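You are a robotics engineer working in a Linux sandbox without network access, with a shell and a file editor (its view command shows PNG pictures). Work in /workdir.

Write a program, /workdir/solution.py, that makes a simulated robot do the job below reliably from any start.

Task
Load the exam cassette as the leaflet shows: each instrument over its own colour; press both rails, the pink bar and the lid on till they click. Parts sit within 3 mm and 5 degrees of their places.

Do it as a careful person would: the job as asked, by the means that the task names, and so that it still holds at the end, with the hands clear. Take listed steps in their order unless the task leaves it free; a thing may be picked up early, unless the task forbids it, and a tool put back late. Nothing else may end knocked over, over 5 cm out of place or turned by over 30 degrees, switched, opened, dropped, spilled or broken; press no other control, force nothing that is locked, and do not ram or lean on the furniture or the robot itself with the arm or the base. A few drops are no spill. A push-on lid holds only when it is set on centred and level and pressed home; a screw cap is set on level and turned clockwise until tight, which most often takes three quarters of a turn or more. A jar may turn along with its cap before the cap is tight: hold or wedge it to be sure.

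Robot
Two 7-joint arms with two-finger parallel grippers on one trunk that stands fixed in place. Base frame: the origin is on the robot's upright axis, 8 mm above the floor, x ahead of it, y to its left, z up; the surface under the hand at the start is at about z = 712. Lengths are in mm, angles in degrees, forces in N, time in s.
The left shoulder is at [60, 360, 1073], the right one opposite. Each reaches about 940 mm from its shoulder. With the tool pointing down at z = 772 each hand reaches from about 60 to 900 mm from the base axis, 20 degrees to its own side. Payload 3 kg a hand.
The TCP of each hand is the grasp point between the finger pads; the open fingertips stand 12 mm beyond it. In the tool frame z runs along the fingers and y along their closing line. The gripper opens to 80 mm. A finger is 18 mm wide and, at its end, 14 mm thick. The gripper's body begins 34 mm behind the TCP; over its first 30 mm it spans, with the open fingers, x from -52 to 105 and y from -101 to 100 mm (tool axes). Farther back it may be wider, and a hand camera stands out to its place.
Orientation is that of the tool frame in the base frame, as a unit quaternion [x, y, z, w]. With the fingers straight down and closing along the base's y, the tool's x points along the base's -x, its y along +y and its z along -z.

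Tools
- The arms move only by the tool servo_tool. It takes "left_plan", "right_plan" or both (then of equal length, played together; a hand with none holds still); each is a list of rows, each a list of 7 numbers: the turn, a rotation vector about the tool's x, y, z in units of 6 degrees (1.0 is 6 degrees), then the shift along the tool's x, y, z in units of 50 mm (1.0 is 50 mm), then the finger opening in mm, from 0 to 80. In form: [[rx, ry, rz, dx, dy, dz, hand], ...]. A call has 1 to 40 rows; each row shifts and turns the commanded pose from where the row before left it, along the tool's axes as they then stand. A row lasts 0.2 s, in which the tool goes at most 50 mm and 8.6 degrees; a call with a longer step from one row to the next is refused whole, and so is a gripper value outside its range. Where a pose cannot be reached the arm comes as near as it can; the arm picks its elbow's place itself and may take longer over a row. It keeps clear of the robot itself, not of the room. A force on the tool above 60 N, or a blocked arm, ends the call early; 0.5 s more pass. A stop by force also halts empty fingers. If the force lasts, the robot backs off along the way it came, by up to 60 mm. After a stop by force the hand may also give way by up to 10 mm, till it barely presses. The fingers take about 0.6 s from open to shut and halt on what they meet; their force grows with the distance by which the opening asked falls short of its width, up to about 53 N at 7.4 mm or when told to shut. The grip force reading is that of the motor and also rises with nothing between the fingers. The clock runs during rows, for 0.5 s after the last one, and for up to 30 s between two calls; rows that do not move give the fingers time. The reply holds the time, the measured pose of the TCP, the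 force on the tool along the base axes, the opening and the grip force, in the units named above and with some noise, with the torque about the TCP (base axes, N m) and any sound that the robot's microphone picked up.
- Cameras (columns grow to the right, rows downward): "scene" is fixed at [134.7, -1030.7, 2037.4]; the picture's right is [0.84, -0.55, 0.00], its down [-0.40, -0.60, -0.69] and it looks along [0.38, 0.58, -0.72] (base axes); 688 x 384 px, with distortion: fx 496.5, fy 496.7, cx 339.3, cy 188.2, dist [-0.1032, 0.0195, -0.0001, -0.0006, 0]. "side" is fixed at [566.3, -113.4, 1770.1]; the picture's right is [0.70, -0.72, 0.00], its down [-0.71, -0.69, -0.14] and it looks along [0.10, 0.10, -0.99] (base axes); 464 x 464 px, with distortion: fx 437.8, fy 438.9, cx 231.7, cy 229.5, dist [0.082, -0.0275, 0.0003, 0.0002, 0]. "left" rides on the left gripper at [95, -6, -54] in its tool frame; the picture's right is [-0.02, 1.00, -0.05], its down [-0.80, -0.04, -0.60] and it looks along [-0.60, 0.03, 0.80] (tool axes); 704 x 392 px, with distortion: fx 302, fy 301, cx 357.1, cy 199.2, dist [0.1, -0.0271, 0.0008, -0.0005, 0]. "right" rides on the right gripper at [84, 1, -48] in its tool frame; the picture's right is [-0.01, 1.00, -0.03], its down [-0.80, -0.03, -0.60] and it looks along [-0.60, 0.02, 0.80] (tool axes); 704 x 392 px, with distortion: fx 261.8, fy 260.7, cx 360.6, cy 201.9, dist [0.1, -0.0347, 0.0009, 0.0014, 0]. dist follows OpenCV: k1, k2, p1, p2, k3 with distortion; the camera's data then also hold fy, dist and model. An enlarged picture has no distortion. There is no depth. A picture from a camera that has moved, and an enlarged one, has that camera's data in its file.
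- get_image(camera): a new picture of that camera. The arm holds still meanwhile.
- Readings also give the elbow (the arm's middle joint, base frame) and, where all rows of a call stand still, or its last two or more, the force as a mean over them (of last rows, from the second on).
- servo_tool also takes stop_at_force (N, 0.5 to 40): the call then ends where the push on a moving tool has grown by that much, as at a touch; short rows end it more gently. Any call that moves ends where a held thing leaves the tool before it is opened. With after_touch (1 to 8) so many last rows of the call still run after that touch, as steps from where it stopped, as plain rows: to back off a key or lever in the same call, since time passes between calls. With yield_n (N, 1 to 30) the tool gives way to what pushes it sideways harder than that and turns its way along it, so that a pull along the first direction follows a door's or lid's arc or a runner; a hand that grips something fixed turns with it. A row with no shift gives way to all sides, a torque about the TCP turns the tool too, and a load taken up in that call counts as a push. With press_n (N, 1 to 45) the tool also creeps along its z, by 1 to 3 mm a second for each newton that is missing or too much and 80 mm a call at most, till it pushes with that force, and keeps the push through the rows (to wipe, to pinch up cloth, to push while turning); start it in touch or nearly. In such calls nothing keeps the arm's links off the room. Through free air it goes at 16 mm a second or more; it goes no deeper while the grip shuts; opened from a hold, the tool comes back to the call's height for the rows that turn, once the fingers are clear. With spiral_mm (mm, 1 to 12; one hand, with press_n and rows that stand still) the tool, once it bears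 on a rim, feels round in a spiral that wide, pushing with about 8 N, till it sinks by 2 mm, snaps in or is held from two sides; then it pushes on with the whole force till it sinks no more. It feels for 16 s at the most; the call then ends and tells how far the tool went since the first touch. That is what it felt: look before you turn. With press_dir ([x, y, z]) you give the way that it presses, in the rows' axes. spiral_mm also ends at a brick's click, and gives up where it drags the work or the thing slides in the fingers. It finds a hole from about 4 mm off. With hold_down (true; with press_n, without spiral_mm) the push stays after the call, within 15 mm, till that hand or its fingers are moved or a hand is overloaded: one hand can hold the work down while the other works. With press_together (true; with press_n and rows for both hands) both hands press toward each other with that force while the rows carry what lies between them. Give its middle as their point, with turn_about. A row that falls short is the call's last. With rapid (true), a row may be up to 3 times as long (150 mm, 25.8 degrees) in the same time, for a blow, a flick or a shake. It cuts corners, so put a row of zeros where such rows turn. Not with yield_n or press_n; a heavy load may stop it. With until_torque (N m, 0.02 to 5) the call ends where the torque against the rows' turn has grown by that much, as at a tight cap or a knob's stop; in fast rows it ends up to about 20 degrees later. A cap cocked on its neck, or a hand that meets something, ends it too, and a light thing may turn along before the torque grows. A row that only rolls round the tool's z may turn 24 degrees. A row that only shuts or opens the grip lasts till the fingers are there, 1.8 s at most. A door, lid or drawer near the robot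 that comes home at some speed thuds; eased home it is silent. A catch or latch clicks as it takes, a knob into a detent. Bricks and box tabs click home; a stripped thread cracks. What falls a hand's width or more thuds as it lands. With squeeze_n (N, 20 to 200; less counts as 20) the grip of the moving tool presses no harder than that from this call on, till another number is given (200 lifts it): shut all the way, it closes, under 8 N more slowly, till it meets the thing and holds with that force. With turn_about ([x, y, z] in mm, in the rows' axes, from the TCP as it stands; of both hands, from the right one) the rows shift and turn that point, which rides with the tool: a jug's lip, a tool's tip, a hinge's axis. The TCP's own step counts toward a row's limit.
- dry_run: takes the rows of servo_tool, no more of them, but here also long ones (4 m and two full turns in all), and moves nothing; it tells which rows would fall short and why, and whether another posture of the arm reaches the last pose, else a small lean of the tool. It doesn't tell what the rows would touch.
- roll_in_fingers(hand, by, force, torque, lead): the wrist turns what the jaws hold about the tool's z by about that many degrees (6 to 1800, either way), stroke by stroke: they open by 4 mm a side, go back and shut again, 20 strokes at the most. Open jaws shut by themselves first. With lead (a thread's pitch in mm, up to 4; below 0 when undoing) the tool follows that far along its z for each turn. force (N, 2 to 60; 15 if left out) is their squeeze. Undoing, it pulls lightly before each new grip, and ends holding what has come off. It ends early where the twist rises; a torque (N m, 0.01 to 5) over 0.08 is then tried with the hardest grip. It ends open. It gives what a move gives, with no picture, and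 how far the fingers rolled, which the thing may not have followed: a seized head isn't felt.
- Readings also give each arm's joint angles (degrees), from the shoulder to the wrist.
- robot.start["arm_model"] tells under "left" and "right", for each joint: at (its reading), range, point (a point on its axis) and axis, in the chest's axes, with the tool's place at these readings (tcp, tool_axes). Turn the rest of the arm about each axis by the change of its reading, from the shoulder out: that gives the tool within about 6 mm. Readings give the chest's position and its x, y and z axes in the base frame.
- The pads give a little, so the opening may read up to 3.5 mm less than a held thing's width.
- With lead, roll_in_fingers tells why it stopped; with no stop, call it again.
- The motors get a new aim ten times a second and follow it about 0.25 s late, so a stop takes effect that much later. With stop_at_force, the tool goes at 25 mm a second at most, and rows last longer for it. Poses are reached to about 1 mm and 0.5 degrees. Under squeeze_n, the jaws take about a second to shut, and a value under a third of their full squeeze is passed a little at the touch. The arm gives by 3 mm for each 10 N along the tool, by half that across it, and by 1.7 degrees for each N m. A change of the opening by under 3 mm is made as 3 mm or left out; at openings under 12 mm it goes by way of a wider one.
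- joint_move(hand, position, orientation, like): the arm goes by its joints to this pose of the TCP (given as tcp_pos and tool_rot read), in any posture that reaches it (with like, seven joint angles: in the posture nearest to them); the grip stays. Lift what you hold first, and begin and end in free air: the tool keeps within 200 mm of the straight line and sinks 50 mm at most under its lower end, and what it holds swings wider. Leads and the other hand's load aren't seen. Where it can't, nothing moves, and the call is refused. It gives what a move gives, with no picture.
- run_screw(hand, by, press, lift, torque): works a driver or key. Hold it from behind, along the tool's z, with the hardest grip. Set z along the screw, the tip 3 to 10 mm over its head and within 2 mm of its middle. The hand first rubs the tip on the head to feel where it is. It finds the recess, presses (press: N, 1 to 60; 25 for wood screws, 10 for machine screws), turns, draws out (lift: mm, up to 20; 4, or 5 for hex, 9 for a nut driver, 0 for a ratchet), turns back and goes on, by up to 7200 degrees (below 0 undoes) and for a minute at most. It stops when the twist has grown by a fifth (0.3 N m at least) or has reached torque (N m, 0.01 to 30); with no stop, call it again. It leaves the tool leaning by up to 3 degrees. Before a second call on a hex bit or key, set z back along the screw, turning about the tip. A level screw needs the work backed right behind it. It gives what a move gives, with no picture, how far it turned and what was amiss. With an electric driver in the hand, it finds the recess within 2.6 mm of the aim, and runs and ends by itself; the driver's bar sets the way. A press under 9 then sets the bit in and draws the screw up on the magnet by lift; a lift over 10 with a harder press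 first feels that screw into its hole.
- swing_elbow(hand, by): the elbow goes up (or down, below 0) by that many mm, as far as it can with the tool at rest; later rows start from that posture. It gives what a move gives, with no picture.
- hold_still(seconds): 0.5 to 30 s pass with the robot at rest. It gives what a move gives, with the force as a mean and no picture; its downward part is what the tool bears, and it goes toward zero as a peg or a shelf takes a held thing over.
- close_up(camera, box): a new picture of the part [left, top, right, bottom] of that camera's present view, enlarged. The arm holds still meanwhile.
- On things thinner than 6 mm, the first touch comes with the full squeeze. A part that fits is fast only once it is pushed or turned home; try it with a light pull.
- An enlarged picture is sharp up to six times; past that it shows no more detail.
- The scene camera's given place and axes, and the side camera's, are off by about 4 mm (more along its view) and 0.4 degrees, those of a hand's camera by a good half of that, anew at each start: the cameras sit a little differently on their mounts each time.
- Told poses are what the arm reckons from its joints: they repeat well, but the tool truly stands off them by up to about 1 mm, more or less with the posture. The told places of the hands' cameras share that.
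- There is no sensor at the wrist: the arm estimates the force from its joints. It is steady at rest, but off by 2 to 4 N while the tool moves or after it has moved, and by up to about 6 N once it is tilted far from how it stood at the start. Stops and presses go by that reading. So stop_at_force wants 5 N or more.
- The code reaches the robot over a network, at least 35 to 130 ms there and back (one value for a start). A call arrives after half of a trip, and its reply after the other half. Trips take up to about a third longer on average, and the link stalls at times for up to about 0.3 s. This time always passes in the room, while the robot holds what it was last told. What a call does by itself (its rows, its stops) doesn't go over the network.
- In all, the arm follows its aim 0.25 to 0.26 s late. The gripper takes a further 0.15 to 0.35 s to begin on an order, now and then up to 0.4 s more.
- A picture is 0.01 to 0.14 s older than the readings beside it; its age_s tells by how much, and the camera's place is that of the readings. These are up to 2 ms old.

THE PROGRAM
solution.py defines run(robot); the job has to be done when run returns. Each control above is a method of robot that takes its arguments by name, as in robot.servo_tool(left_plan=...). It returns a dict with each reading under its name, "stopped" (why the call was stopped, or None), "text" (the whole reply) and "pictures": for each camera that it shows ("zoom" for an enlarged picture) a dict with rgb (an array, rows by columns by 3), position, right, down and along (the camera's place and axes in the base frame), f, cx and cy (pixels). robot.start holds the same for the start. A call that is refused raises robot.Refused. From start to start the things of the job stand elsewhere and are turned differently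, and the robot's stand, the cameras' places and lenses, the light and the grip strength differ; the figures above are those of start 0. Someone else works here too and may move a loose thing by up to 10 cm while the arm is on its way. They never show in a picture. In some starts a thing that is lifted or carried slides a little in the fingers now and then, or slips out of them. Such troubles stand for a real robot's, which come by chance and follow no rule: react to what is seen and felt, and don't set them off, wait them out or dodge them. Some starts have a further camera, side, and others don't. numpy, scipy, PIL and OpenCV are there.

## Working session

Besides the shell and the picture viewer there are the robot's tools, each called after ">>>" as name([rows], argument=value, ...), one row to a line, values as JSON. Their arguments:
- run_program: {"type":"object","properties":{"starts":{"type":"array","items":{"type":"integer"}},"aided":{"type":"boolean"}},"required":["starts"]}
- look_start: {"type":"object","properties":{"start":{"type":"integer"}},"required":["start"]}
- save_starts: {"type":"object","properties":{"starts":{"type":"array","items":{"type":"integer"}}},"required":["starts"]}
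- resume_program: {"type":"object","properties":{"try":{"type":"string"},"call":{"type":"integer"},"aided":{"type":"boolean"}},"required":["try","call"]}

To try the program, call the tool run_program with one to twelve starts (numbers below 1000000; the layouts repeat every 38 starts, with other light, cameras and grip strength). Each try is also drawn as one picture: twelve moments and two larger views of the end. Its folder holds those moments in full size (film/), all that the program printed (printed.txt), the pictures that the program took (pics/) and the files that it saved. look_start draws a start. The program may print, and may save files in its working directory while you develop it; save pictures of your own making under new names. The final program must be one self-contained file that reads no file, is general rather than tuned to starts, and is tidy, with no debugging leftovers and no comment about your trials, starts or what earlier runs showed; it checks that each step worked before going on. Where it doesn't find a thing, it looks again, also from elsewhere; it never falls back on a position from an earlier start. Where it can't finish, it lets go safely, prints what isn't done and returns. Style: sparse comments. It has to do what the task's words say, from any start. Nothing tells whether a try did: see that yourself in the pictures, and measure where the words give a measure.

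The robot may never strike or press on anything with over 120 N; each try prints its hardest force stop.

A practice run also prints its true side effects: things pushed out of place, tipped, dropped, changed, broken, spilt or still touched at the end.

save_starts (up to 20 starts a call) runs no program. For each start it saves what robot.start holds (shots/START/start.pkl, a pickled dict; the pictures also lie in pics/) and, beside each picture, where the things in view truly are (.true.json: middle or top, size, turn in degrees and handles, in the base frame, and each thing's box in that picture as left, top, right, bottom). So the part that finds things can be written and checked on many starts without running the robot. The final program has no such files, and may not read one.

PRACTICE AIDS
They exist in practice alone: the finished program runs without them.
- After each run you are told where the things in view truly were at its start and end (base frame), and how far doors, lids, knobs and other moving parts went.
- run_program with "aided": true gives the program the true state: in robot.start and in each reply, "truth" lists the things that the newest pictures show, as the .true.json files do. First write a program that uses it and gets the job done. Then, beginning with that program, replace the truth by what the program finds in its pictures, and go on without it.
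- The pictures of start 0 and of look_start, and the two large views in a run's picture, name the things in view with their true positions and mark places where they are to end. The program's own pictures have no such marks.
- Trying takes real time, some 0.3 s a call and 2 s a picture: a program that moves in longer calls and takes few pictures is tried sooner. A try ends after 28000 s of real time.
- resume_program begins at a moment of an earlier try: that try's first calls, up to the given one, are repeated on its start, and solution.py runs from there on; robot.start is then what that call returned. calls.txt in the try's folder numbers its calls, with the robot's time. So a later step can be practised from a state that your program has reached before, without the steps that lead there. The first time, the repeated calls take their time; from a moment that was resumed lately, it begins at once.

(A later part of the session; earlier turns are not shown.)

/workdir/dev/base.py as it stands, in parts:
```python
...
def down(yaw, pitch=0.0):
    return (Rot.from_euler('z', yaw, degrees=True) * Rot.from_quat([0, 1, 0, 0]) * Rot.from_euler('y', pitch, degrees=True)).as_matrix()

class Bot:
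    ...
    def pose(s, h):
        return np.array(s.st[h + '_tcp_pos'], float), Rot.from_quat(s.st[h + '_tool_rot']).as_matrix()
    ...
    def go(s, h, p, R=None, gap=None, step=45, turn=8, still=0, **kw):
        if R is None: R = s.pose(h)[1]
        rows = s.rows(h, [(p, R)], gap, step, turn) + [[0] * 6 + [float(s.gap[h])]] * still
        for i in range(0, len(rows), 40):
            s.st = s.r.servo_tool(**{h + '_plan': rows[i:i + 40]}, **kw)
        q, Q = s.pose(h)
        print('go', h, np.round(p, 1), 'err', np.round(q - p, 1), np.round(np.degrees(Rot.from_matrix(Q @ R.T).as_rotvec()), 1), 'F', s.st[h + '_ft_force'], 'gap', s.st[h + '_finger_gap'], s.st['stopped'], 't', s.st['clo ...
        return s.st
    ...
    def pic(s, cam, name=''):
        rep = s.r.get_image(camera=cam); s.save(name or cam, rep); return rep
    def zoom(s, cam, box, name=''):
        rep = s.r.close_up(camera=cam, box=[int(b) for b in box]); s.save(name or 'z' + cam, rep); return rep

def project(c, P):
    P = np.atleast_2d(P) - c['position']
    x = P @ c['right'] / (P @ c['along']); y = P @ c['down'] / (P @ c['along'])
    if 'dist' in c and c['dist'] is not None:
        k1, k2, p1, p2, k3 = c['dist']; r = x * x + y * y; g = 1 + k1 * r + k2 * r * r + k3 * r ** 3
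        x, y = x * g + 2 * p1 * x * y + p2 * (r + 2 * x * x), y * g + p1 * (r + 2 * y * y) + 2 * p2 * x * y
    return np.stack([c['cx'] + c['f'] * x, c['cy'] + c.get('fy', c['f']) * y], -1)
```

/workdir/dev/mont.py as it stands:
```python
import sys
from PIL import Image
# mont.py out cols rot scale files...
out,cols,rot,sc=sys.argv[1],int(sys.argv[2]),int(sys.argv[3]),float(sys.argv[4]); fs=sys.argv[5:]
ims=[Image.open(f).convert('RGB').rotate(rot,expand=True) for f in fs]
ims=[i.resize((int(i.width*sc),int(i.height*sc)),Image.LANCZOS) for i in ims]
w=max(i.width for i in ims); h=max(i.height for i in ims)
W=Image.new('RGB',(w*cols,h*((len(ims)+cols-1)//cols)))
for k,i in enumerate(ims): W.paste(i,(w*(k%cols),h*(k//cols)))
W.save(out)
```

View /workdir/out/leaf.png

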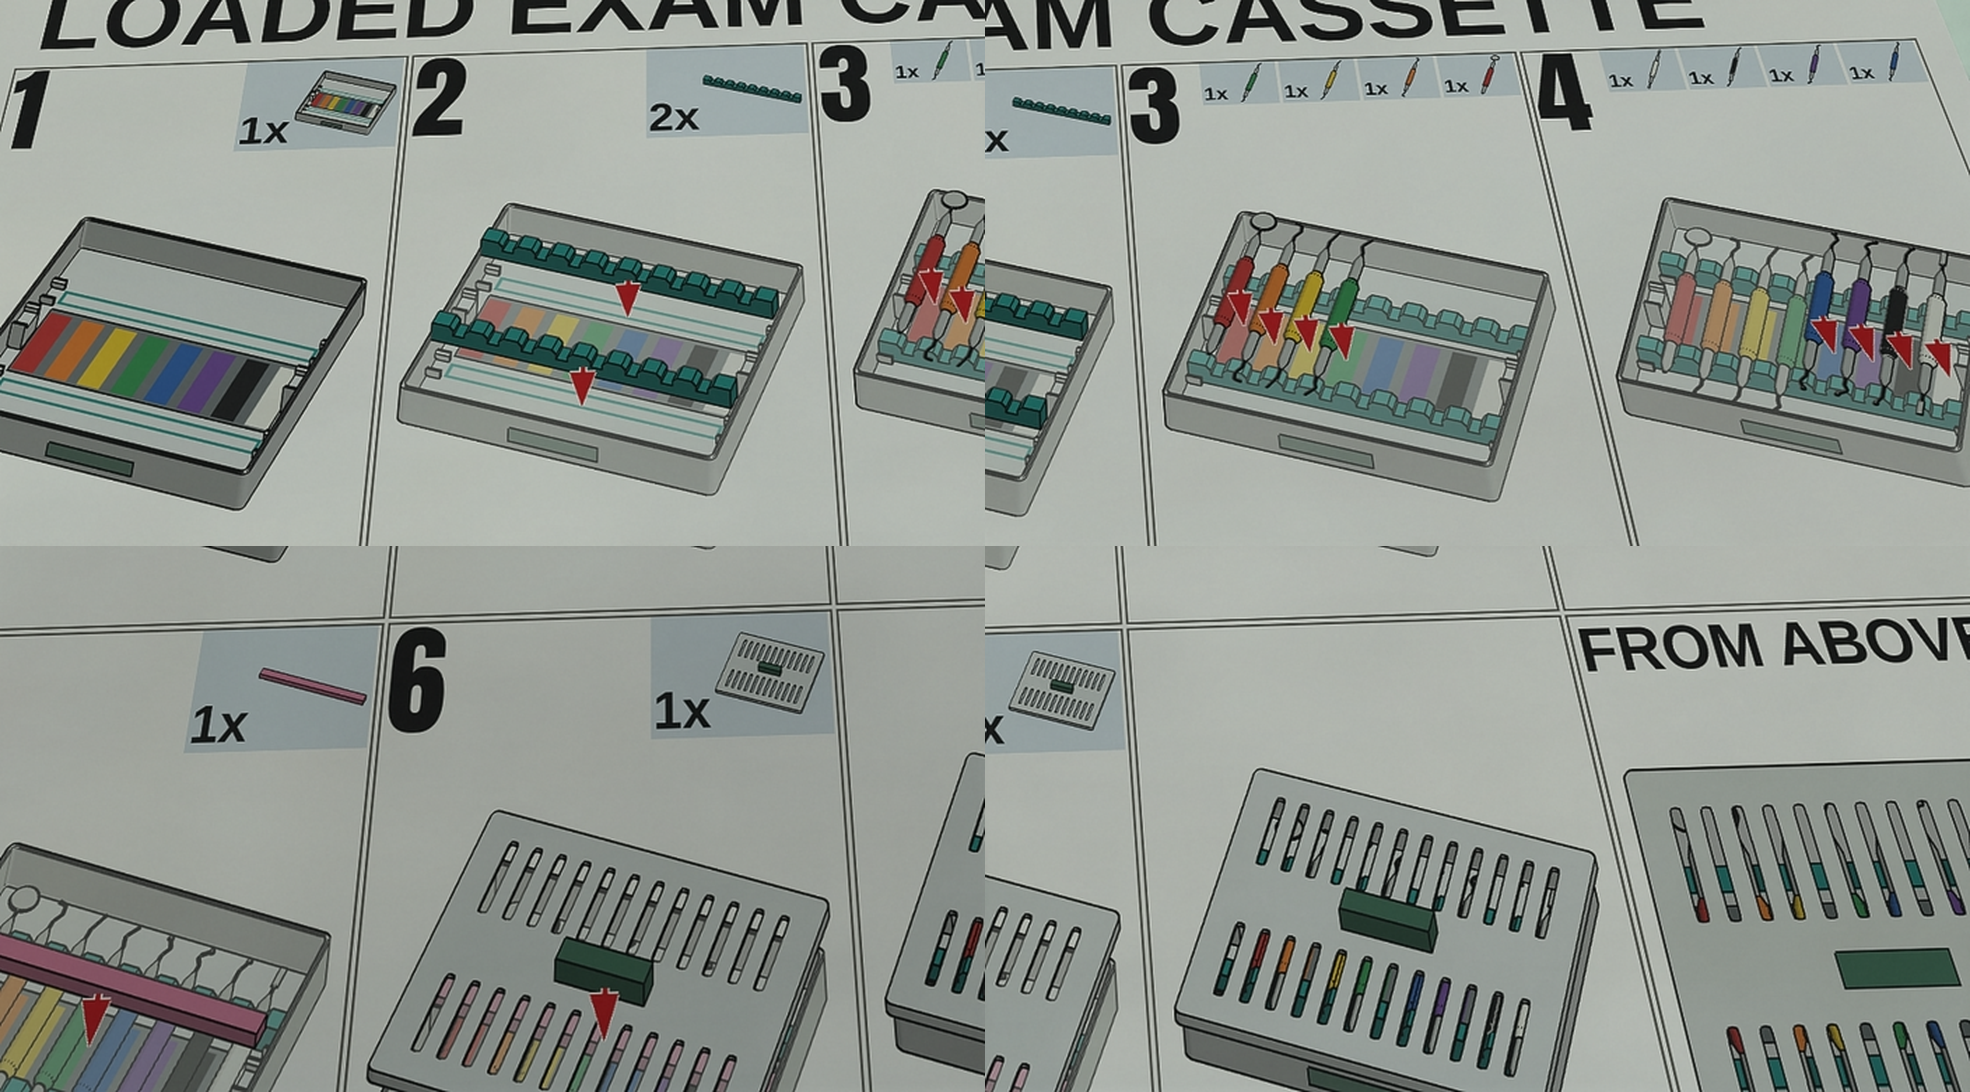

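View /workdir/out/cass.png

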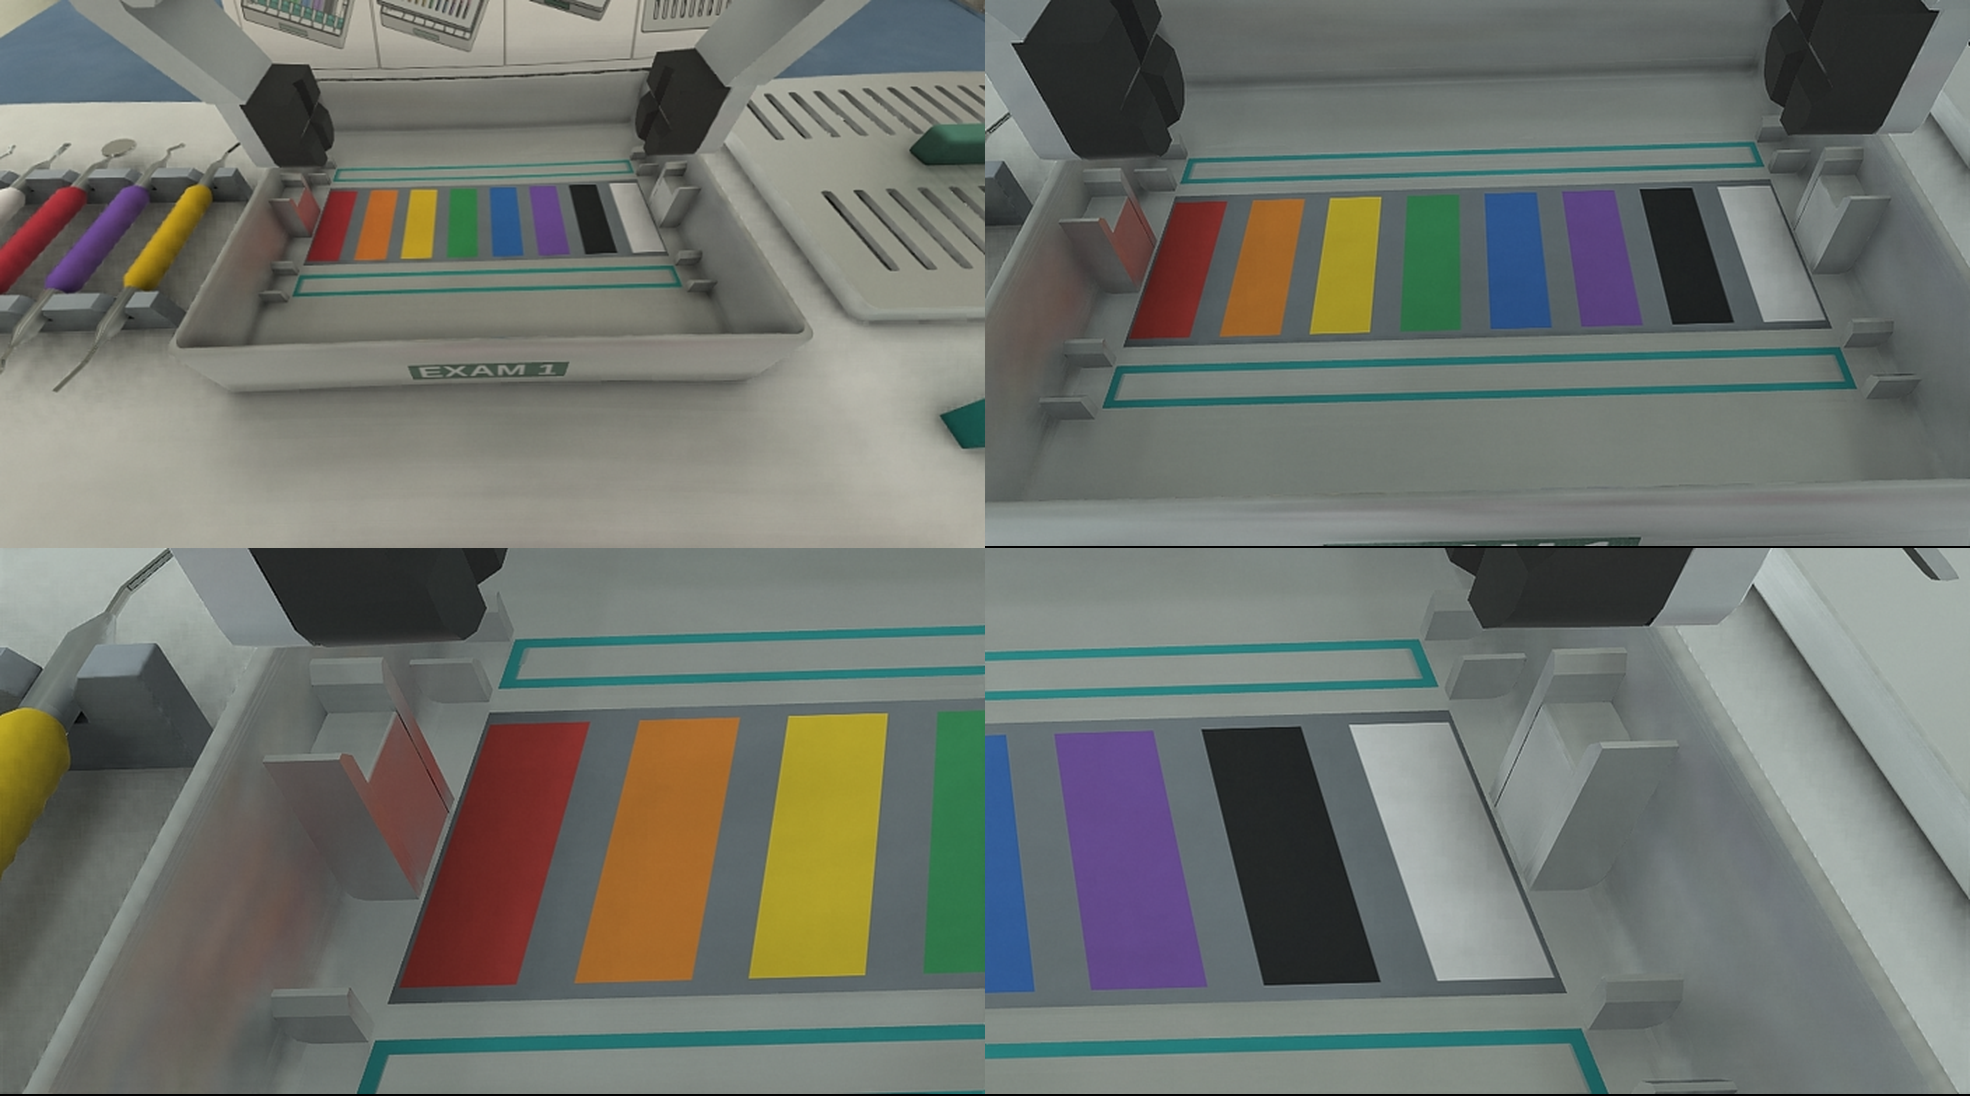

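View /workdir/out/parts.png

```text
The path /workdir/out/parts.png does not exist. Please provide a valid path.
```

```bash
cd /workdir/runs/004_start0/pics;  python3 /workdir/dev/mont.py /workdir/out/parts.png 2 180 1.3 014_right.png 017_zoom.png 015_zoom.png 016_zoom.png  020_zoom.png 023_zoom.png
```

```text
(no output)
```

View /workdir/out/parts.png

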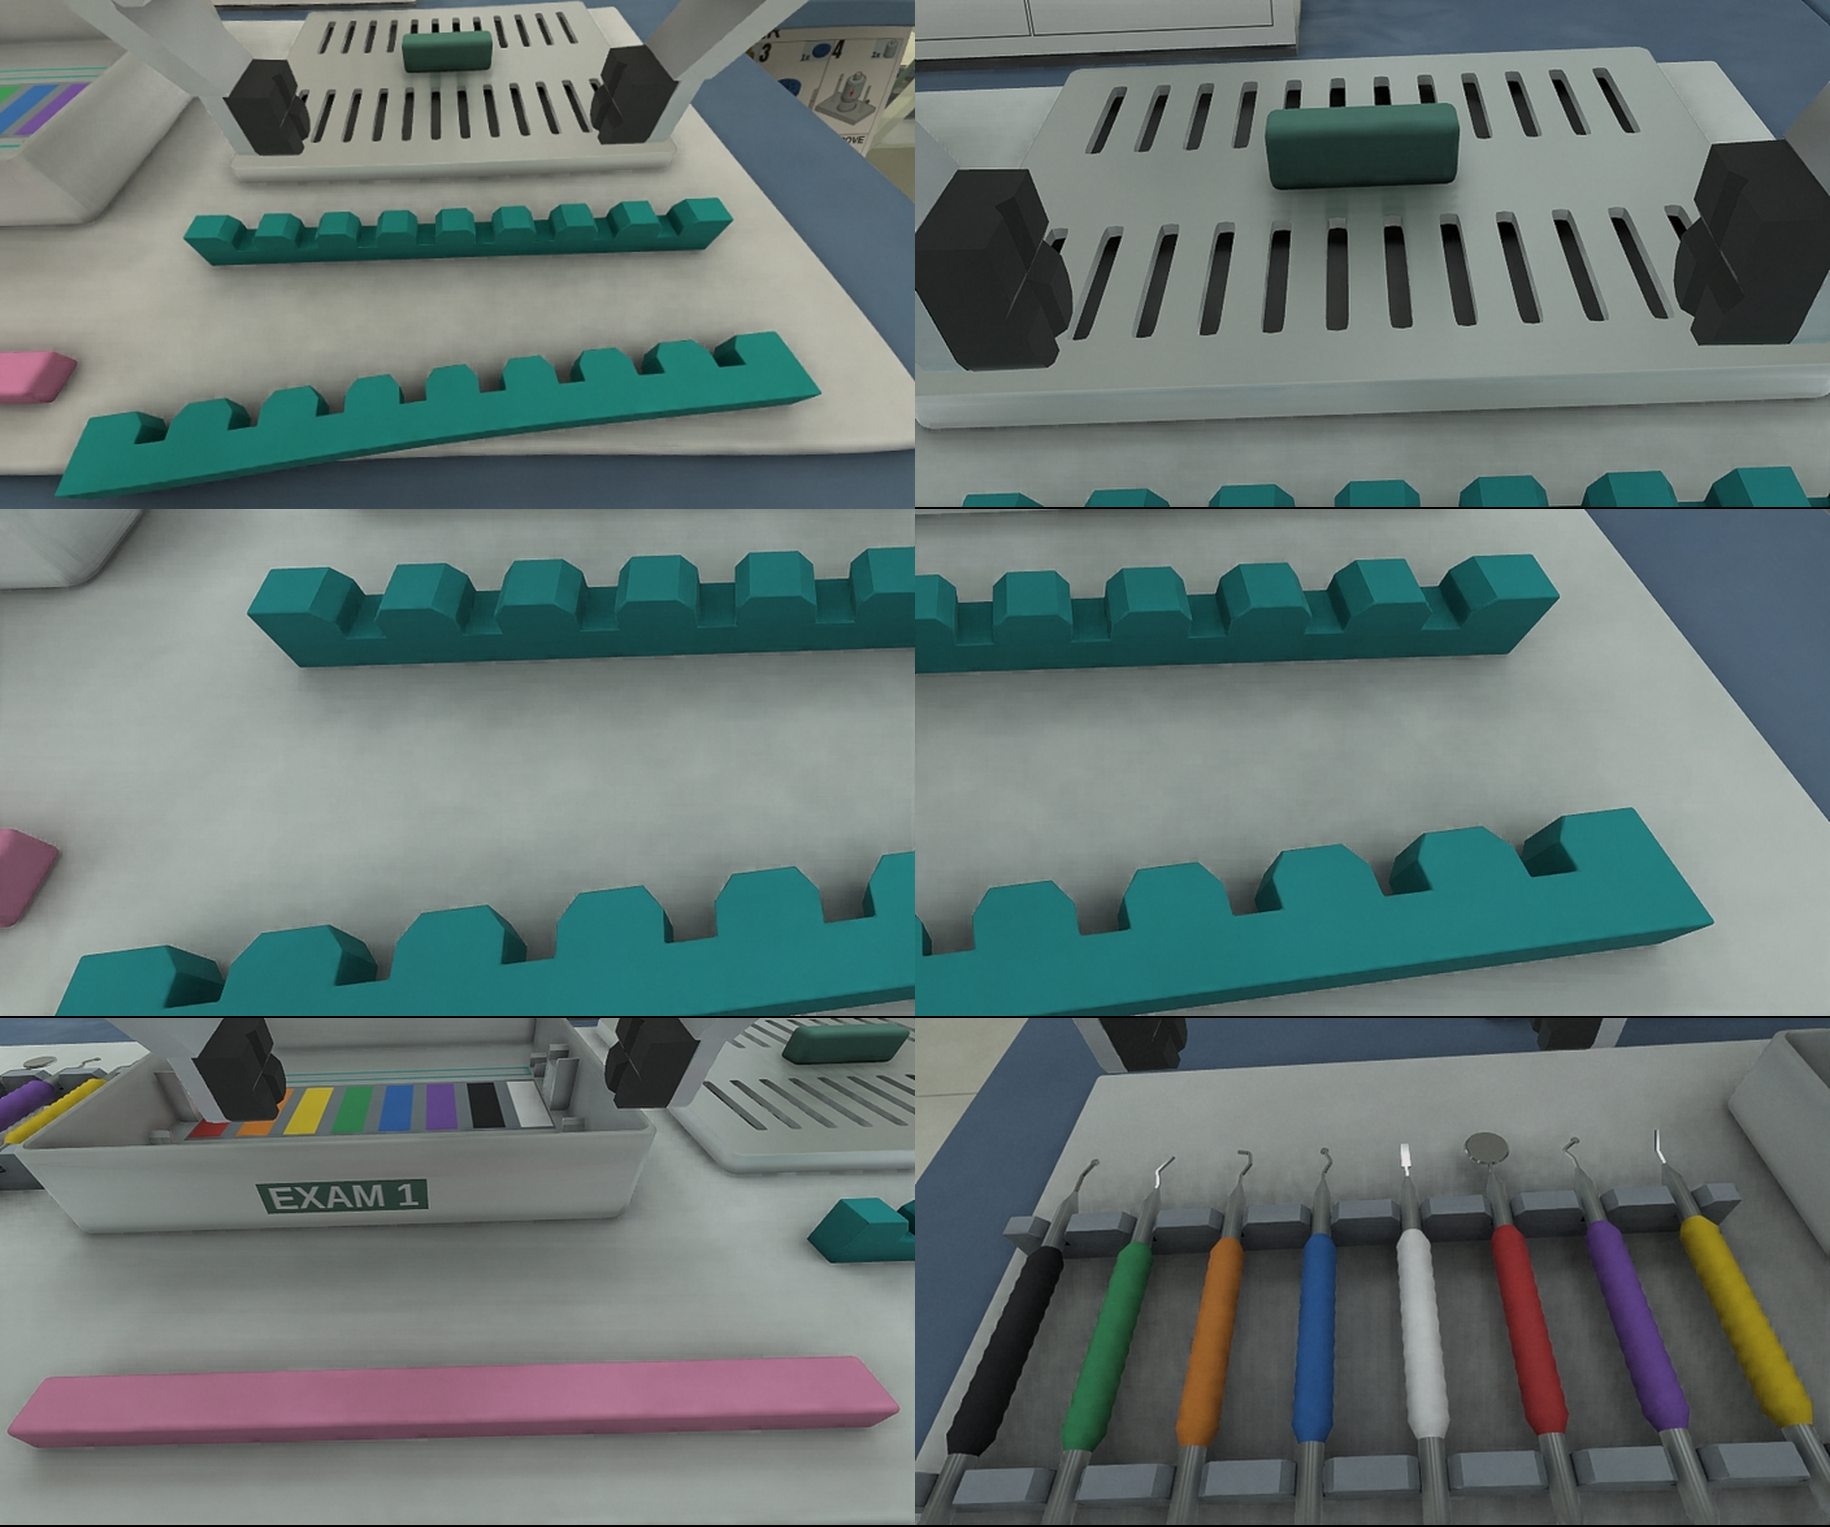

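```bash
cd /workdir; cat >> dev/base.py <<'E'

def zat(b, cam, c, P, half, name):
    uv = project(c, P)[0]; d = (P - c['position']) @ c['along']; w = c['f'] * half / d
    H, W = c['rgb'].shape[:2]
    box = [max(0, uv[0] - w), max(0, uv[1] - w * H / W), min(W - 1, uv[0] + w), min(H - 1, uv[1] + w * H / W)]
    try:
        r = b.zoom(cam, box, name); print(name, r['text'], r['pictures']['zoom']['rgb'].shape); return r
    except Exception as e: print('refused', name, e)
E
cat dev/base.py > solution.py; cat >> solution.py <<'E'
def run(robot):
    b = Bot(robot)
    c = np.array([831, -22, 720.]); yaw = 14
    ex = np.array([np.cos(np.radians(-76)), np.sin(np.radians(-76)), 0]); ey = np.cross([0, 0, 1], ex); ez = np.array([0, 0, 1.])
    b.go('left', c - 290 * ex + 30 * ey + 110 * ez, down(yaw, 8))
    cam = b.pic('left', 'rack')['pictures']['left']
    for x in (-340, -245, -165):
        zat(b, 'left', cam, c + x * ex + 45 * ey + 13 * ez, 55, 'far')
        zat(b, 'left', cam, c + x * ex - 77 * ey + 13 * ez, 55, 'near')
    b.go('left', c - 290 * ex - 150 * ey + 250 * ez, down(yaw, 0))
    b.go('right', c - 90 * ey + 100 * ez, down(yaw, -10), gap=0)
    cam = b.pic('right', 'shut')['pictures']['right']
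    b.go('right', c - 65 * ey + 70 * ez, down(yaw, -10))
    cam = b.pic('right', 'shut')['pictures']['right']
    b.go('right', c - 65 * ey + 35 * ez, down(yaw, -10), stop_at_force=8)
    st = b.go('right', c - 95 * ey + 35 * ez, down(yaw, -10), step=2, stop_at_force=12)
    print(st['text'])
    r = b.pic('right', 'pushed')
    print([t for t in r['truth'] if 'cassette' in t['name']])
    b.go('right', c - 60 * ey + 35 * ez, down(yaw, -10))
    st = b.go('right', c - 60 * ey + 5 * ez, down(yaw, -10), step=2, stop_at_force=8)
    print(st['text'])
    b.go('right', c - 60 * ey + 100 * ez, down(yaw, -10))
E
```

```text
(no output)
```

>>> run_program(starts=[0], aided=true)

```text
start 0: the program ran to its end; ended at 17 s after 19 calls; force stops 0; side effects: none; picture: runs/005_start0/film.png
truly, at the start (base frame, mm): mouth mirror middle [774.0, 184.0, 733.0], turned -76.0 degrees; sickle explorer middle [741.0, 274.0, 733.0], turned 104.0 degrees; pocket gauge middle [780.0, 120.0, 733.0], turned -76.0 degrees; gum curette middle [733.0, 305.0, 733.0], turned 104.0 degrees; spoon excavator middle [748.0, 243.0, 733.0], turned -76.0 degrees; amalgam packer middle [772.0, 151.0, 733.0], turned -76.0 degrees; liner applicator middle [725.0, 335.0, 733.0], turned 104.0 degrees; composite paddle middle [756.0, 212.0, 733.0], turned -76.0 degrees; notched rail middle [730.0, -314.0, 726.0], turned 110.0 degrees; notched rail middle [792.0, -301.0, 729.0], turned -76.0 degrees; hold-down bar middle [688.0, -95.0, 725.0], turned 104.0 degrees; slotted cassette lid middle [924.0, -267.0, 733.0], turned -76.0 degrees; exam cassette middle [831.0, -22.0, 738.0], turned -76.0 degrees; cassette set-up board middle [808.0, -28.0, 725.0], turned -76.0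 degrees
truly, at the end (base frame, mm): mouth mirror middle [774.0, 184.0, 733.0], turned -76.0 degrees; sickle explorer middle [740.0, 274.0, 733.0], turned 104.0 degrees; pocket gauge middle [780.0, 120.0, 733.0], turned -76.0 degrees; gum curette middle [733.0, 305.0, 733.0], turned 104.0 degrees; spoon excavator middle [748.0, 243.0, 733.0], turned -76.0 degrees; amalgam packer middle [772.0, 151.0, 733.0], turned -76.0 degrees; liner applicator middle [725.0, 335.0, 733.0], turned 104.0 degrees; composite paddle middle [756.0, 212.0, 733.0], turned -76.0 degrees; notched rail middle [730.0, -314.0, 726.0], turned 110.0 degrees; notched rail middle [792.0, -301.0, 729.0], turned -76.0 degrees; hold-down bar middle [688.0, -95.0, 725.0], turned 104.0 degrees; slotted cassette lid middle [924.0, -267.0, 733.0], turned -76.0 degrees; exam cassette middle [816.0, -27.0, 738.0], turned -76.0 degrees; cassette set-up board middle [808.0, -28.0, 725.0], turned -76.0 degrees; cassette leaflet middle [1099.0, 25.0, 847.0], turned -75.0 degrees
left_elbow: [197.1, 329.0, 1367.9]
right_tcp_pos: [740.4, -43.9, 755.5]
right_tool_rot: [-0.121, 0.989, 0.011, 0.086]
right_ft_force: [4.4, 0.2, 0.2]
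right_moment: [0.21, 0.21, 0.04]
right_finger_gap: 0.0
right_gripper_force: 26.5
right_joint angles: [21.6, 57.3, 4.2, 80.6, -9.6, 32.7, 17.3]
right_elbow: [346.0, -239.9, 1173.9]
right joints allow a turn about the tool's z of: [130.0, -250.0]
chest position: [0.1, 0.0, 1073.0]
chest axes: [[1.0, 0.0, 0.0], [0.0, 1.0, 0.0], [0.0, 0.0, 1.0]]
[{'name': 'slotted cassette lid', 'centre': [924.0, -267.0, 733.0], 'size': [213.0, 186.0, 27.0], 'yaw': -76.0, 'tilt': 0, 'foot_top_z': [720.0, 747.0]}, {'name': 'cassette set-up board', 'centre': [808.0, -28.0, 725.0], 'size': [799.0, 318.0, 26.0], 'yaw': -76.0, 'tilt': 0, 'foot_top_z': [712.0, 738.0]}, {'name': 'exam cassette', 'centre': [817.0, -27.0, 738.0], 'size': [206.0, 179.0, 37.0], 'yaw': -76.0, 'tilt': 0, 'foot_top_z': [720.0, 756.0]}, {'name': 'cassette leaflet', 'centre': [1099.0, 25.0, 847.0], 'size': [426.0, 195.0, 269.0], 'yaw': -75.0, 'tilt': 0, 'foot_top_z': [712.0, 981.0]}]
go right [772.8 -36.5 755. ] err [-1.5  0.5 -0.4] [-0.1  0.3 -0.1] F [0.0, -0.4, 0.0] gap 0.0 None t 13.3
go right [772.8 -36.5 725. ] err [-0.2 -0.3 11.8] [ 0.1 -0.4 -0. ] F [-1.3, 0.5, -0.7] gap 0.0 stopped in row 12 (right hand): the force on the tool changed by as much as was asked; the commanded pose now lies on the row's line, as far along as the tool got t 16.3
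clock: 16.3
left_tcp_pos: [615.3, 223.4, 968.9]
left_tool_rot: [-0.121, 0.993, -0.001, 0.002]
left_ft_force: [0.0, 0.8, 0.3]
left_moment: [-0.2, -0.2, -0.31]
left_finger_gap: 79.9
left_gripper_force: 0.1
left_joint angles: [11.4, 10.9, 2.5, 120.5, -0.7, 48.4, 28.3]
left_elbow: [197.1, 329.0, 1367.9]
right_tcp_pos: [772.6, -36.8, 736.8]
right_tool_rot: [-0.121, 0.988, 0.011, 0.09]
right_ft_force: [-1.3, 0.5, -0.7]
right_moment: [-0.04, 0.05, -0.06]
right_finger_gap: 0.0
right_gripper_force: 27.3
right_joint angles: [21.7, 66.1, 4.2, 67.0, -9.1, 37.0, 15.8]
right_elbow: [357.0, -235.1, 1126.0]
right joints allow a turn about the tool's z of: [120.0, -240.0]
chest position: [0.1, 0.0, 1073.0]
chest axes: [[1.0, 0.0, 0.0], [0.0, 1.0, 0.0], [0.0, 0.0, 1.0]]
stopped in row 12 (right hand): the force on the tool changed by as much as was asked; the commanded pose now lies on the row's line, as far along as the tool got
go right [772.8 -36.5 820. ] err [ 0.  -0.7 -0.3] [ 0.1 -0.  -0. ] F [-0.1, -0.7, -1.9] gap 0.0 None t 17.4
```

```bash
cd /workdir/runs/005_start0/pics; ls *.png; grep '^go' ../printed.txt;  python3 /workdir/dev/mont.py /workdir/out/a.png 2 180 1.3 003_zoom.png 004_zoom.png 005_zoom.png 006_zoom.png 007_zoom.png 008_zoom.png; python3 /workdir/dev/mont.py /workdir/out/b.png 2 180 1.3 002_left.png 011_right.png 013_right.png 016_right.png
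```

```text
000_left.png
000_right.png
000_scene.png
000_side.png
002_left.png
003_zoom.png
004_zoom.png
005_zoom.png
006_zoom.png
007_zoom.png
008_zoom.png
012_right.png
014_right.png
018_right.png
go left [790.  266.6 830. ] err [-0.2  0.1  0.6] [-0.1  0.1  0.2] F [-0.1, 1.9, 0.4] gap 79.9 None t 2.2
go left [615.3 223.1 970. ] err [-0.8  0.9 -1.8] [-0.1 -0.2  0. ] F [-0.2, 1.1, 0.3] gap 79.9 None t 4.3
go right [743.7 -43.8 820. ] err [0.  0.4 1.3] [-0.1  0.3 -0.1] F [0.3, 0.6, 0.3] gap 0.0 None t 6.0
go right [767.9 -37.7 790. ] err [0.8 0.3 1.4] [ 0.1 -0.5 -0. ] F [0.5, -0.4, -1.7] gap 0.0 None t 6.9
go right [767.9 -37.7 755. ] err [-0.4 -1.4 -1.5] [-0.1  0.2 -0.1] F [0.2, -0.3, 0.6] gap 0.0 None t 8.9
go right [738.8 -45.  755. ] err [1.6 1.1 0.5] [ 0.   0.1 -0. ] F [4.4, 0.2, 0.2] gap 0.0 None t 12.5
go right [772.8 -36.5 755. ] err [-1.5  0.5 -0.4] [-0.1  0.3 -0.1] F [0.0, -0.4, 0.0] gap 0.0 None t 13.3
go right [772.8 -36.5 725. ] err [-0.2 -0.3 11.8] [ 0.1 -0.4 -0. ] F [-1.3, 0.5, -0.7] gap 0.0 stopped in row 12 (right hand): the force on the tool changed by as much as was asked; the commanded pose now lies on the row's line, as far along as the tool got t 16.3
go right [772.8 -36.5 820. ] err [ 0.  -0.7 -0.3] [ 0.1 -0.  -0. ] F [-0.1, -0.7, -1.9] gap 0.0 None t 17.4Traceback (most recent call last):
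  File "/workdir/dev/mont.py", line 5, in <module>
    ims=[Image.open(f).convert('RGB').rotate(rot,expand=True) for f in fs]
         ~~~~~~~~~~^^^
    fp = builtins.open(filename, "rb")
FileNotFoundError: [Errno 2] No such file or directory: '011_right.png'
```

View /workdir/out/a.png

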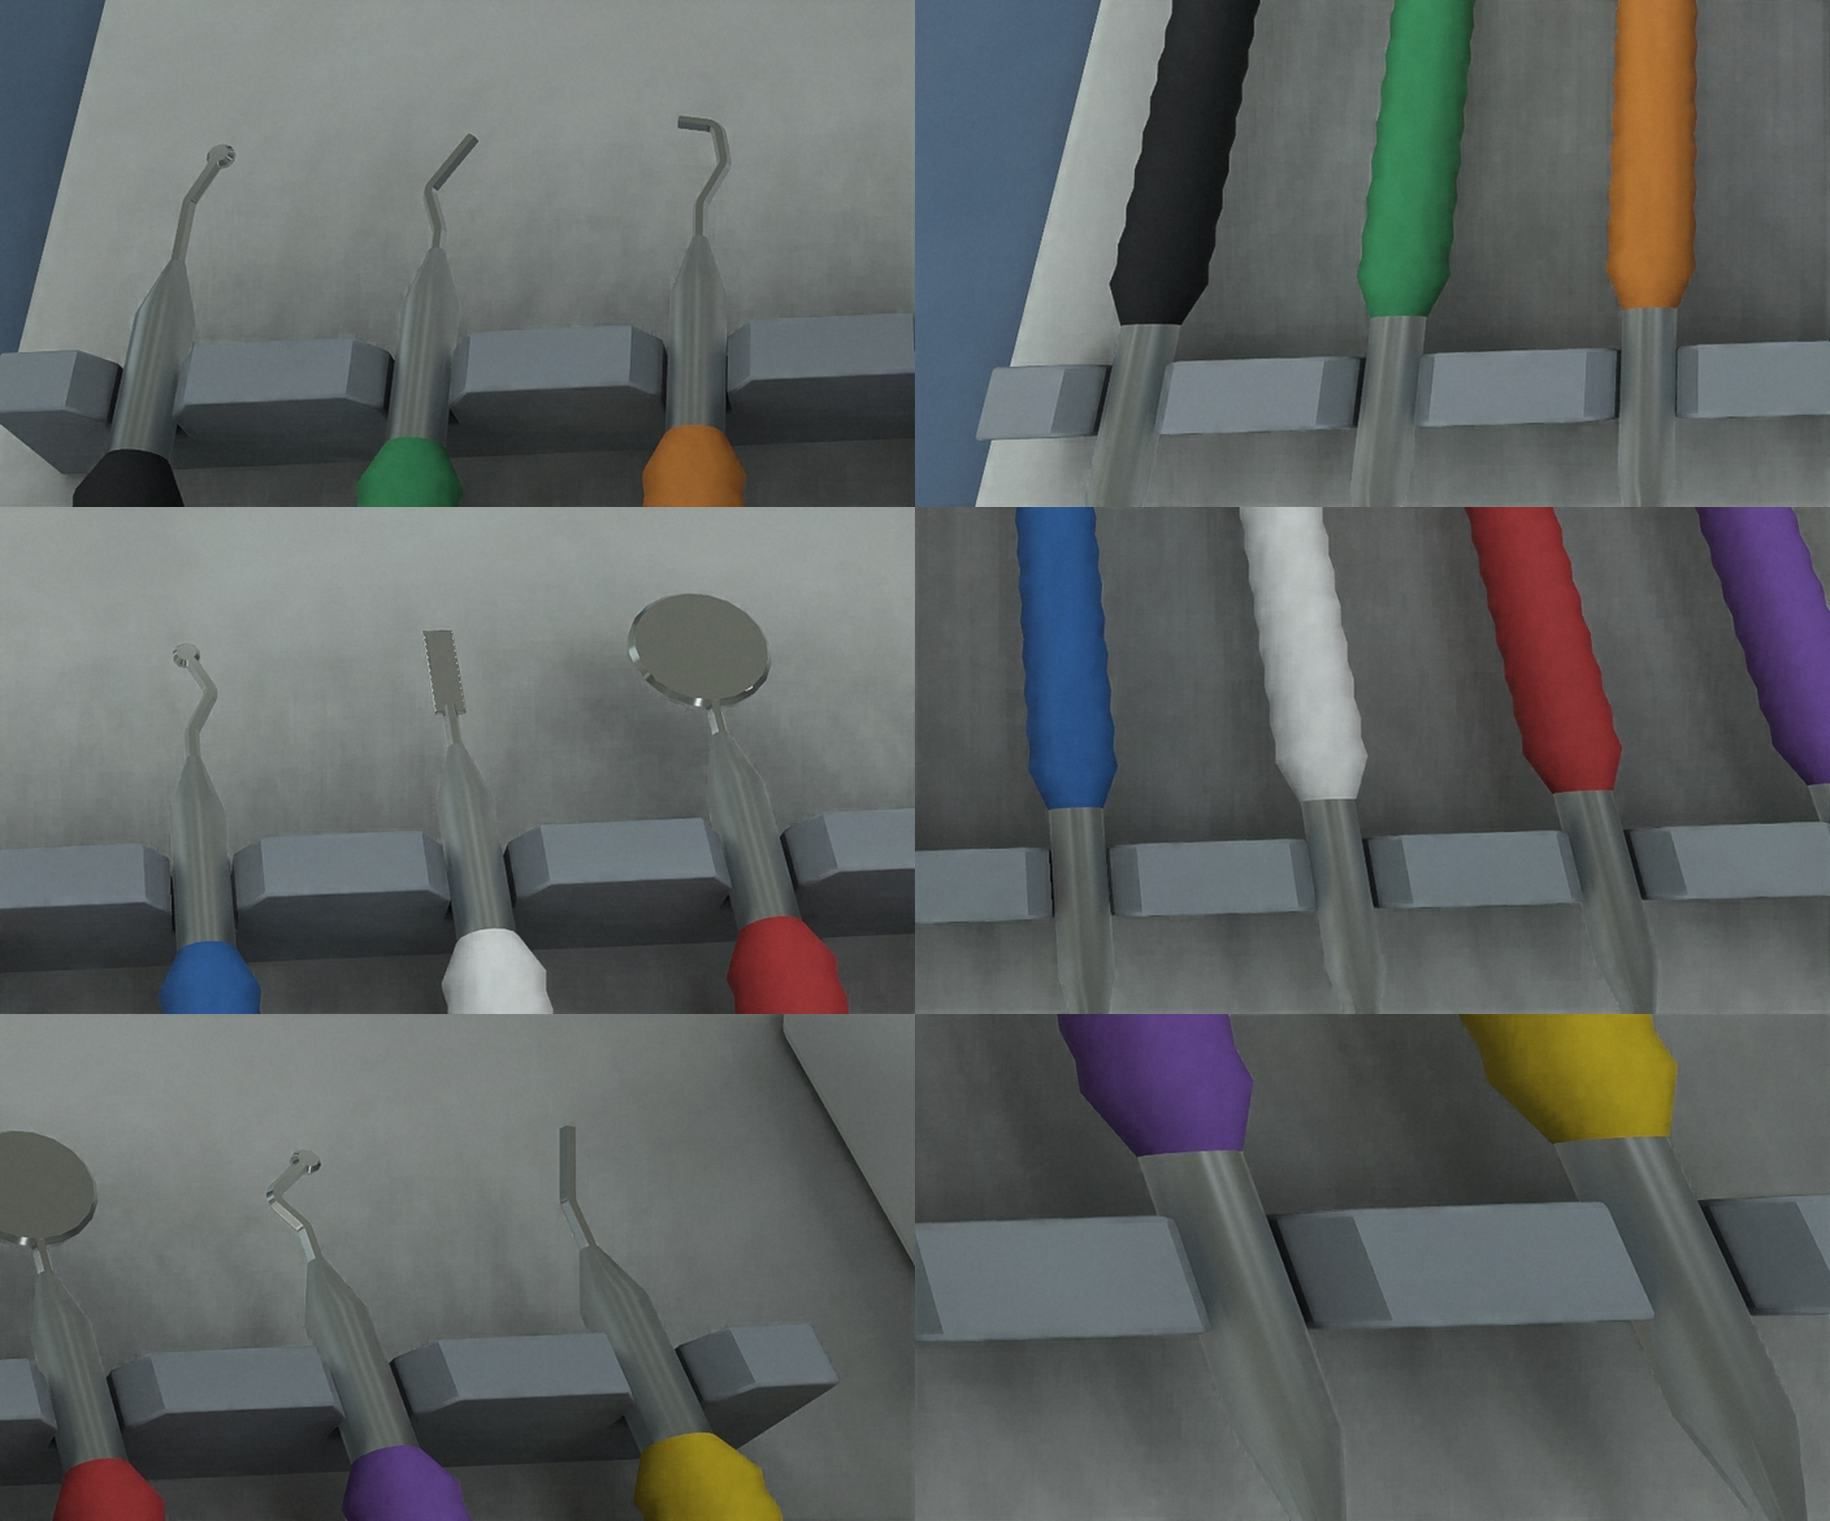

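View /workdir/out/b.png

```text
The path /workdir/out/b.png does not exist. Please provide a valid path.
```

```bash
cd /workdir; (cd runs/005_start0/pics; python3 /workdir/dev/mont.py /workdir/out/b.png 2 180 1.3 002_left.png 012_right.png 014_right.png 018_right.png)
cat dev/base.py > solution.py; cat >> solution.py <<'E'
def run(robot):
    b = Bot(robot)
    c = np.array([831, -22, 720.]); yaw = 14
    ex = np.array([np.cos(np.radians(-76)), np.sin(np.radians(-76)), 0]); ey = np.cross([0, 0, 1], ex); ez = np.array([0, 0, 1.])
    b.go('left', c - 260 * ex - 10 * ey + 130 * ez, down(yaw, 20))
    cam = b.pic('left', 'rack')['pictures']['left']
    for x in (-340, -245, -165):
        zat(b, 'left', cam, c + x * ex - 77 * ey + 13 * ez, 55, 'near')
    b.go('left', c - 290 * ex - 150 * ey + 250 * ez, down(yaw, 0))
    st = b.go('right', c + 50 * ey + 230 * ez, down(yaw, -50))
    cam = b.pic('right', 'leaflet')['pictures']['right']
    L = np.array([1099, 25, 847.])
    up = ez * .94 + ey * .34
    for i, (a, h) in enumerate([(45, 48), (150, 48), (-150, -85)]):
        zat(b, 'right', cam, L + a * ex + h * up, 70, f'leaf{i}')
    b.go('right', c + 20 * ex - 40 * ey + 130 * ez, down(yaw, 0))
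    cam = b.pic('right', 'cass')['pictures']['right']
    zat(b, 'right', cam, c, 140, 'cass')
    b.go('right', c + 110 * ex - 30 * ey + 100 * ez, down(yaw + 80, 0))
    cam = b.pic('right', 'cass_side')['pictures']['right']
    zat(b, 'right', cam, c - 90 * ex + 10 * ez, 100, 'cass_side')
    b.go('right', c + 130 * ex - 30 * ey + 80 * ez, down(yaw - 70, -20))
    cam = b.pic('right', 'lid_side')['pictures']['right']
    zat(b, 'right', cam, c + 260 * ex + 30 * ey + 10 * ez, 100, 'lid_side')
    b.go('right', [600, -100, 950], down(90, -53), gap=10)
    b.go('left', [600, 60, 930], down(-90, -53), gap=80)
    cam = b.pic('left', 'fingers')['pictures']['left']
    zat(b, 'left', cam, b.pose('right')[0], 90, 'fingers')
    b.go('right', [600, -100, 950], down(90, 0), gap=10)
    cam = b.pic('left', 'fingers')['pictures']['left']
    zat(b, 'left', cam, b.pose('right')[0] + 20 * ez, 90, 'fingers')
    b.go('right', [600, -100, 950], down(0, 0), gap=10)
    cam = b.pic('left', 'fingers')['pictures']['left']
    zat(b, 'left', cam, b.pose('right')[0] + 20 * ez, 90, 'fingers')
E
```

```text
(no output)
```

>>> run_program(starts=[0], aided=true)

```text
start 0: the program ran to its end; ended at 29 s after 30 calls; force stops 0; side effects: none; picture: runs/006_start0/film.png
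truly, at the start (base frame, mm): mouth mirror middle [774.0, 184.0, 733.0], turned -76.0 degrees; sickle explorer middle [741.0, 274.0, 733.0], turned 104.0 degrees; pocket gauge middle [780.0, 120.0, 733.0], turned -76.0 degrees; gum curette middle [733.0, 305.0, 733.0], turned 104.0 degrees; spoon excavator middle [748.0, 243.0, 733.0], turned -76.0 degrees; amalgam packer middle [772.0, 151.0, 733.0], turned -76.0 degrees; liner applicator middle [725.0, 335.0, 733.0], turned 104.0 degrees; composite paddle middle [756.0, 212.0, 733.0], turned -76.0 degrees; notched rail middle [730.0, -314.0, 726.0], turned 110.0 degrees; notched rail middle [792.0, -301.0, 729.0], turned -76.0 degrees; hold-down bar middle [688.0, -95.0, 725.0], turned 104.0 degrees; slotted cassette lid middle [924.0, -267.0, 733.0], turned -76.0 degrees; exam cassette middle [831.0, -22.0, 738.0], turned -76.0 degrees; cassette set-up board middle [808.0, -28.0, 725.0], turned -76.0 degrees
truly, at the end (base frame, mm): mouth mirror middle [774.0, 184.0, 733.0], turned -76.0 degrees; sickle explorer middle [741.0, 274.0, 733.0], turned 104.0 degrees; pocket gauge middle [780.0, 120.0, 733.0], turned -76.0 degrees; gum curette middle [733.0, 305.0, 733.0], turned 104.0 degrees; spoon excavator middle [748.0, 243.0, 733.0], turned -76.0 degrees; amalgam packer middle [772.0, 151.0, 733.0], turned -76.0 degrees; liner applicator middle [725.0, 335.0, 733.0], turned 104.0 degrees; composite paddle middle [756.0, 212.0, 733.0], turned -76.0 degrees; notched rail middle [730.0, -314.0, 726.0], turned 110.0 degrees; notched rail middle [792.0, -301.0, 729.0], turned -76.0 degrees; hold-down bar middle [688.0, -95.0, 725.0], turned 104.0 degrees; slotted cassette lid middle [924.0, -267.0, 733.0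], turned -76.0 degrees; cassette set-up board middle [808.0, -28.0, 725.0], turned -76.0 degrees; exam cassette middle [831.0, -22.0, 738.0], turned -76.0 degrees
go left [758.4 227.9 850. ] err [ 0.5 -0.1  1.2] [-0.1  0.2  0. ] F [-0.3, 1.2, -0.3] gap 79.9 None t 2.0
near 4.19 times; it has an f, cx and cy of its own (390, 704, 3)
near 4.13 times; it has an f, cx and cy of its own (390, 704, 3)
near 4.10 times; it has an f, cx and cy of its own (390, 704, 3)
go left [615.3 223.1 970. ] err [-1.4  0.1 -2.5] [ 0.  -0.2 -0.2] F [0.9, 0.6, -0.2] gap 79.9 None t 3.8
go right [879.5  -9.9 950. ] err [-0.3 -0.1 -0.1] [-0.   0.1  0.2] F [0.0, -1.5, -1.2] gap 79.9 None t 5.9
leaf0 6.28 times; it has an f, cx and cy of its own (390, 704, 3)
leaf1 6.24 times; it has an f, cx and cy of its own (390, 704, 3)
leaf2 5.75 times; it has an f, cx and cy of its own (390, 704, 3)
go right [797.  -51.1 850. ] err [-0.   0.8  0.2] [ 0.  -0.1  0. ] F [0.9, -2.0, 0.5] gap 79.9 None t 8.2
cass 2.09 times; it has an f, cx and cy of its own (390, 704, 3)
go right [ 828.5 -136.   820. ] err [-0.4 -0.7 -0.1] [ 0.2  0.  -0.1] F [-0.1, 1.6, -1.9] gap 79.9 None t 10.9
cass_side 3.89 times; it has an f, cx and cy of its own (390, 704, 3)
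go right [ 833.3 -155.4  800. ] err [ 0.2  0.3 -0.4] [-0.1  0.1 -0.4] F [1.2, -1.3, -2.8] gap 79.9 None t 15.4
lid_side 3.36 times; it has an f, cx and cy of its own (390, 704, 3)
go right [ 600 -100  950] err [-0.5 -1.2  1.1] [ 0.  -0.   0.3] F [0.6, 1.0, 0.3] gap 10.4 None t 19.9
go left [600  60 930] err [1.2 0.4 0.5] [ 0.1 -0.4  0.4] F [1.2, 1.7, 0.2] gap 79.9 None t 23.6
fingers 3.42 times; it has an f, cx and cy of its own (390, 704, 3)
go right [ 600 -100  950] err [ 0.5 -0.3 -1. ] [-0.1 -0.2  0. ] F [0.3, 1.9, -0.5] gap 10.4 None t 25.6
fingers 3.43 times; it has an f, cx and cy of its own (390, 704, 3)
go right [ 600 -100  950] err [-0.1 -0.2  0.1] [0.1 0.1 0.1] F [1.4, -0.7, -0.5] gap 10.4 None t 28.7
fingers 3.41 times; it has an f, cx and cy of its own (390, 704, 3)
```

```bash
cd /workdir/runs/006_start0/pics; Z=($(ls *zoom.png)); echo ${Z[@]};  python3 /workdir/dev/mont.py /workdir/out/a.png 2 180 1.3 ${Z[@]:0:6}; python3 /workdir/dev/mont.py /workdir/out/c.png 2 180 1.3 ${Z[@]:6:6}
```

```text
003_zoom.png 004_zoom.png 005_zoom.png 010_zoom.png 011_zoom.png 012_zoom.png 015_zoom.png 019_zoom.png 022_zoom.png 027_zoom.png 031_zoom.png 034_zoom.png
```

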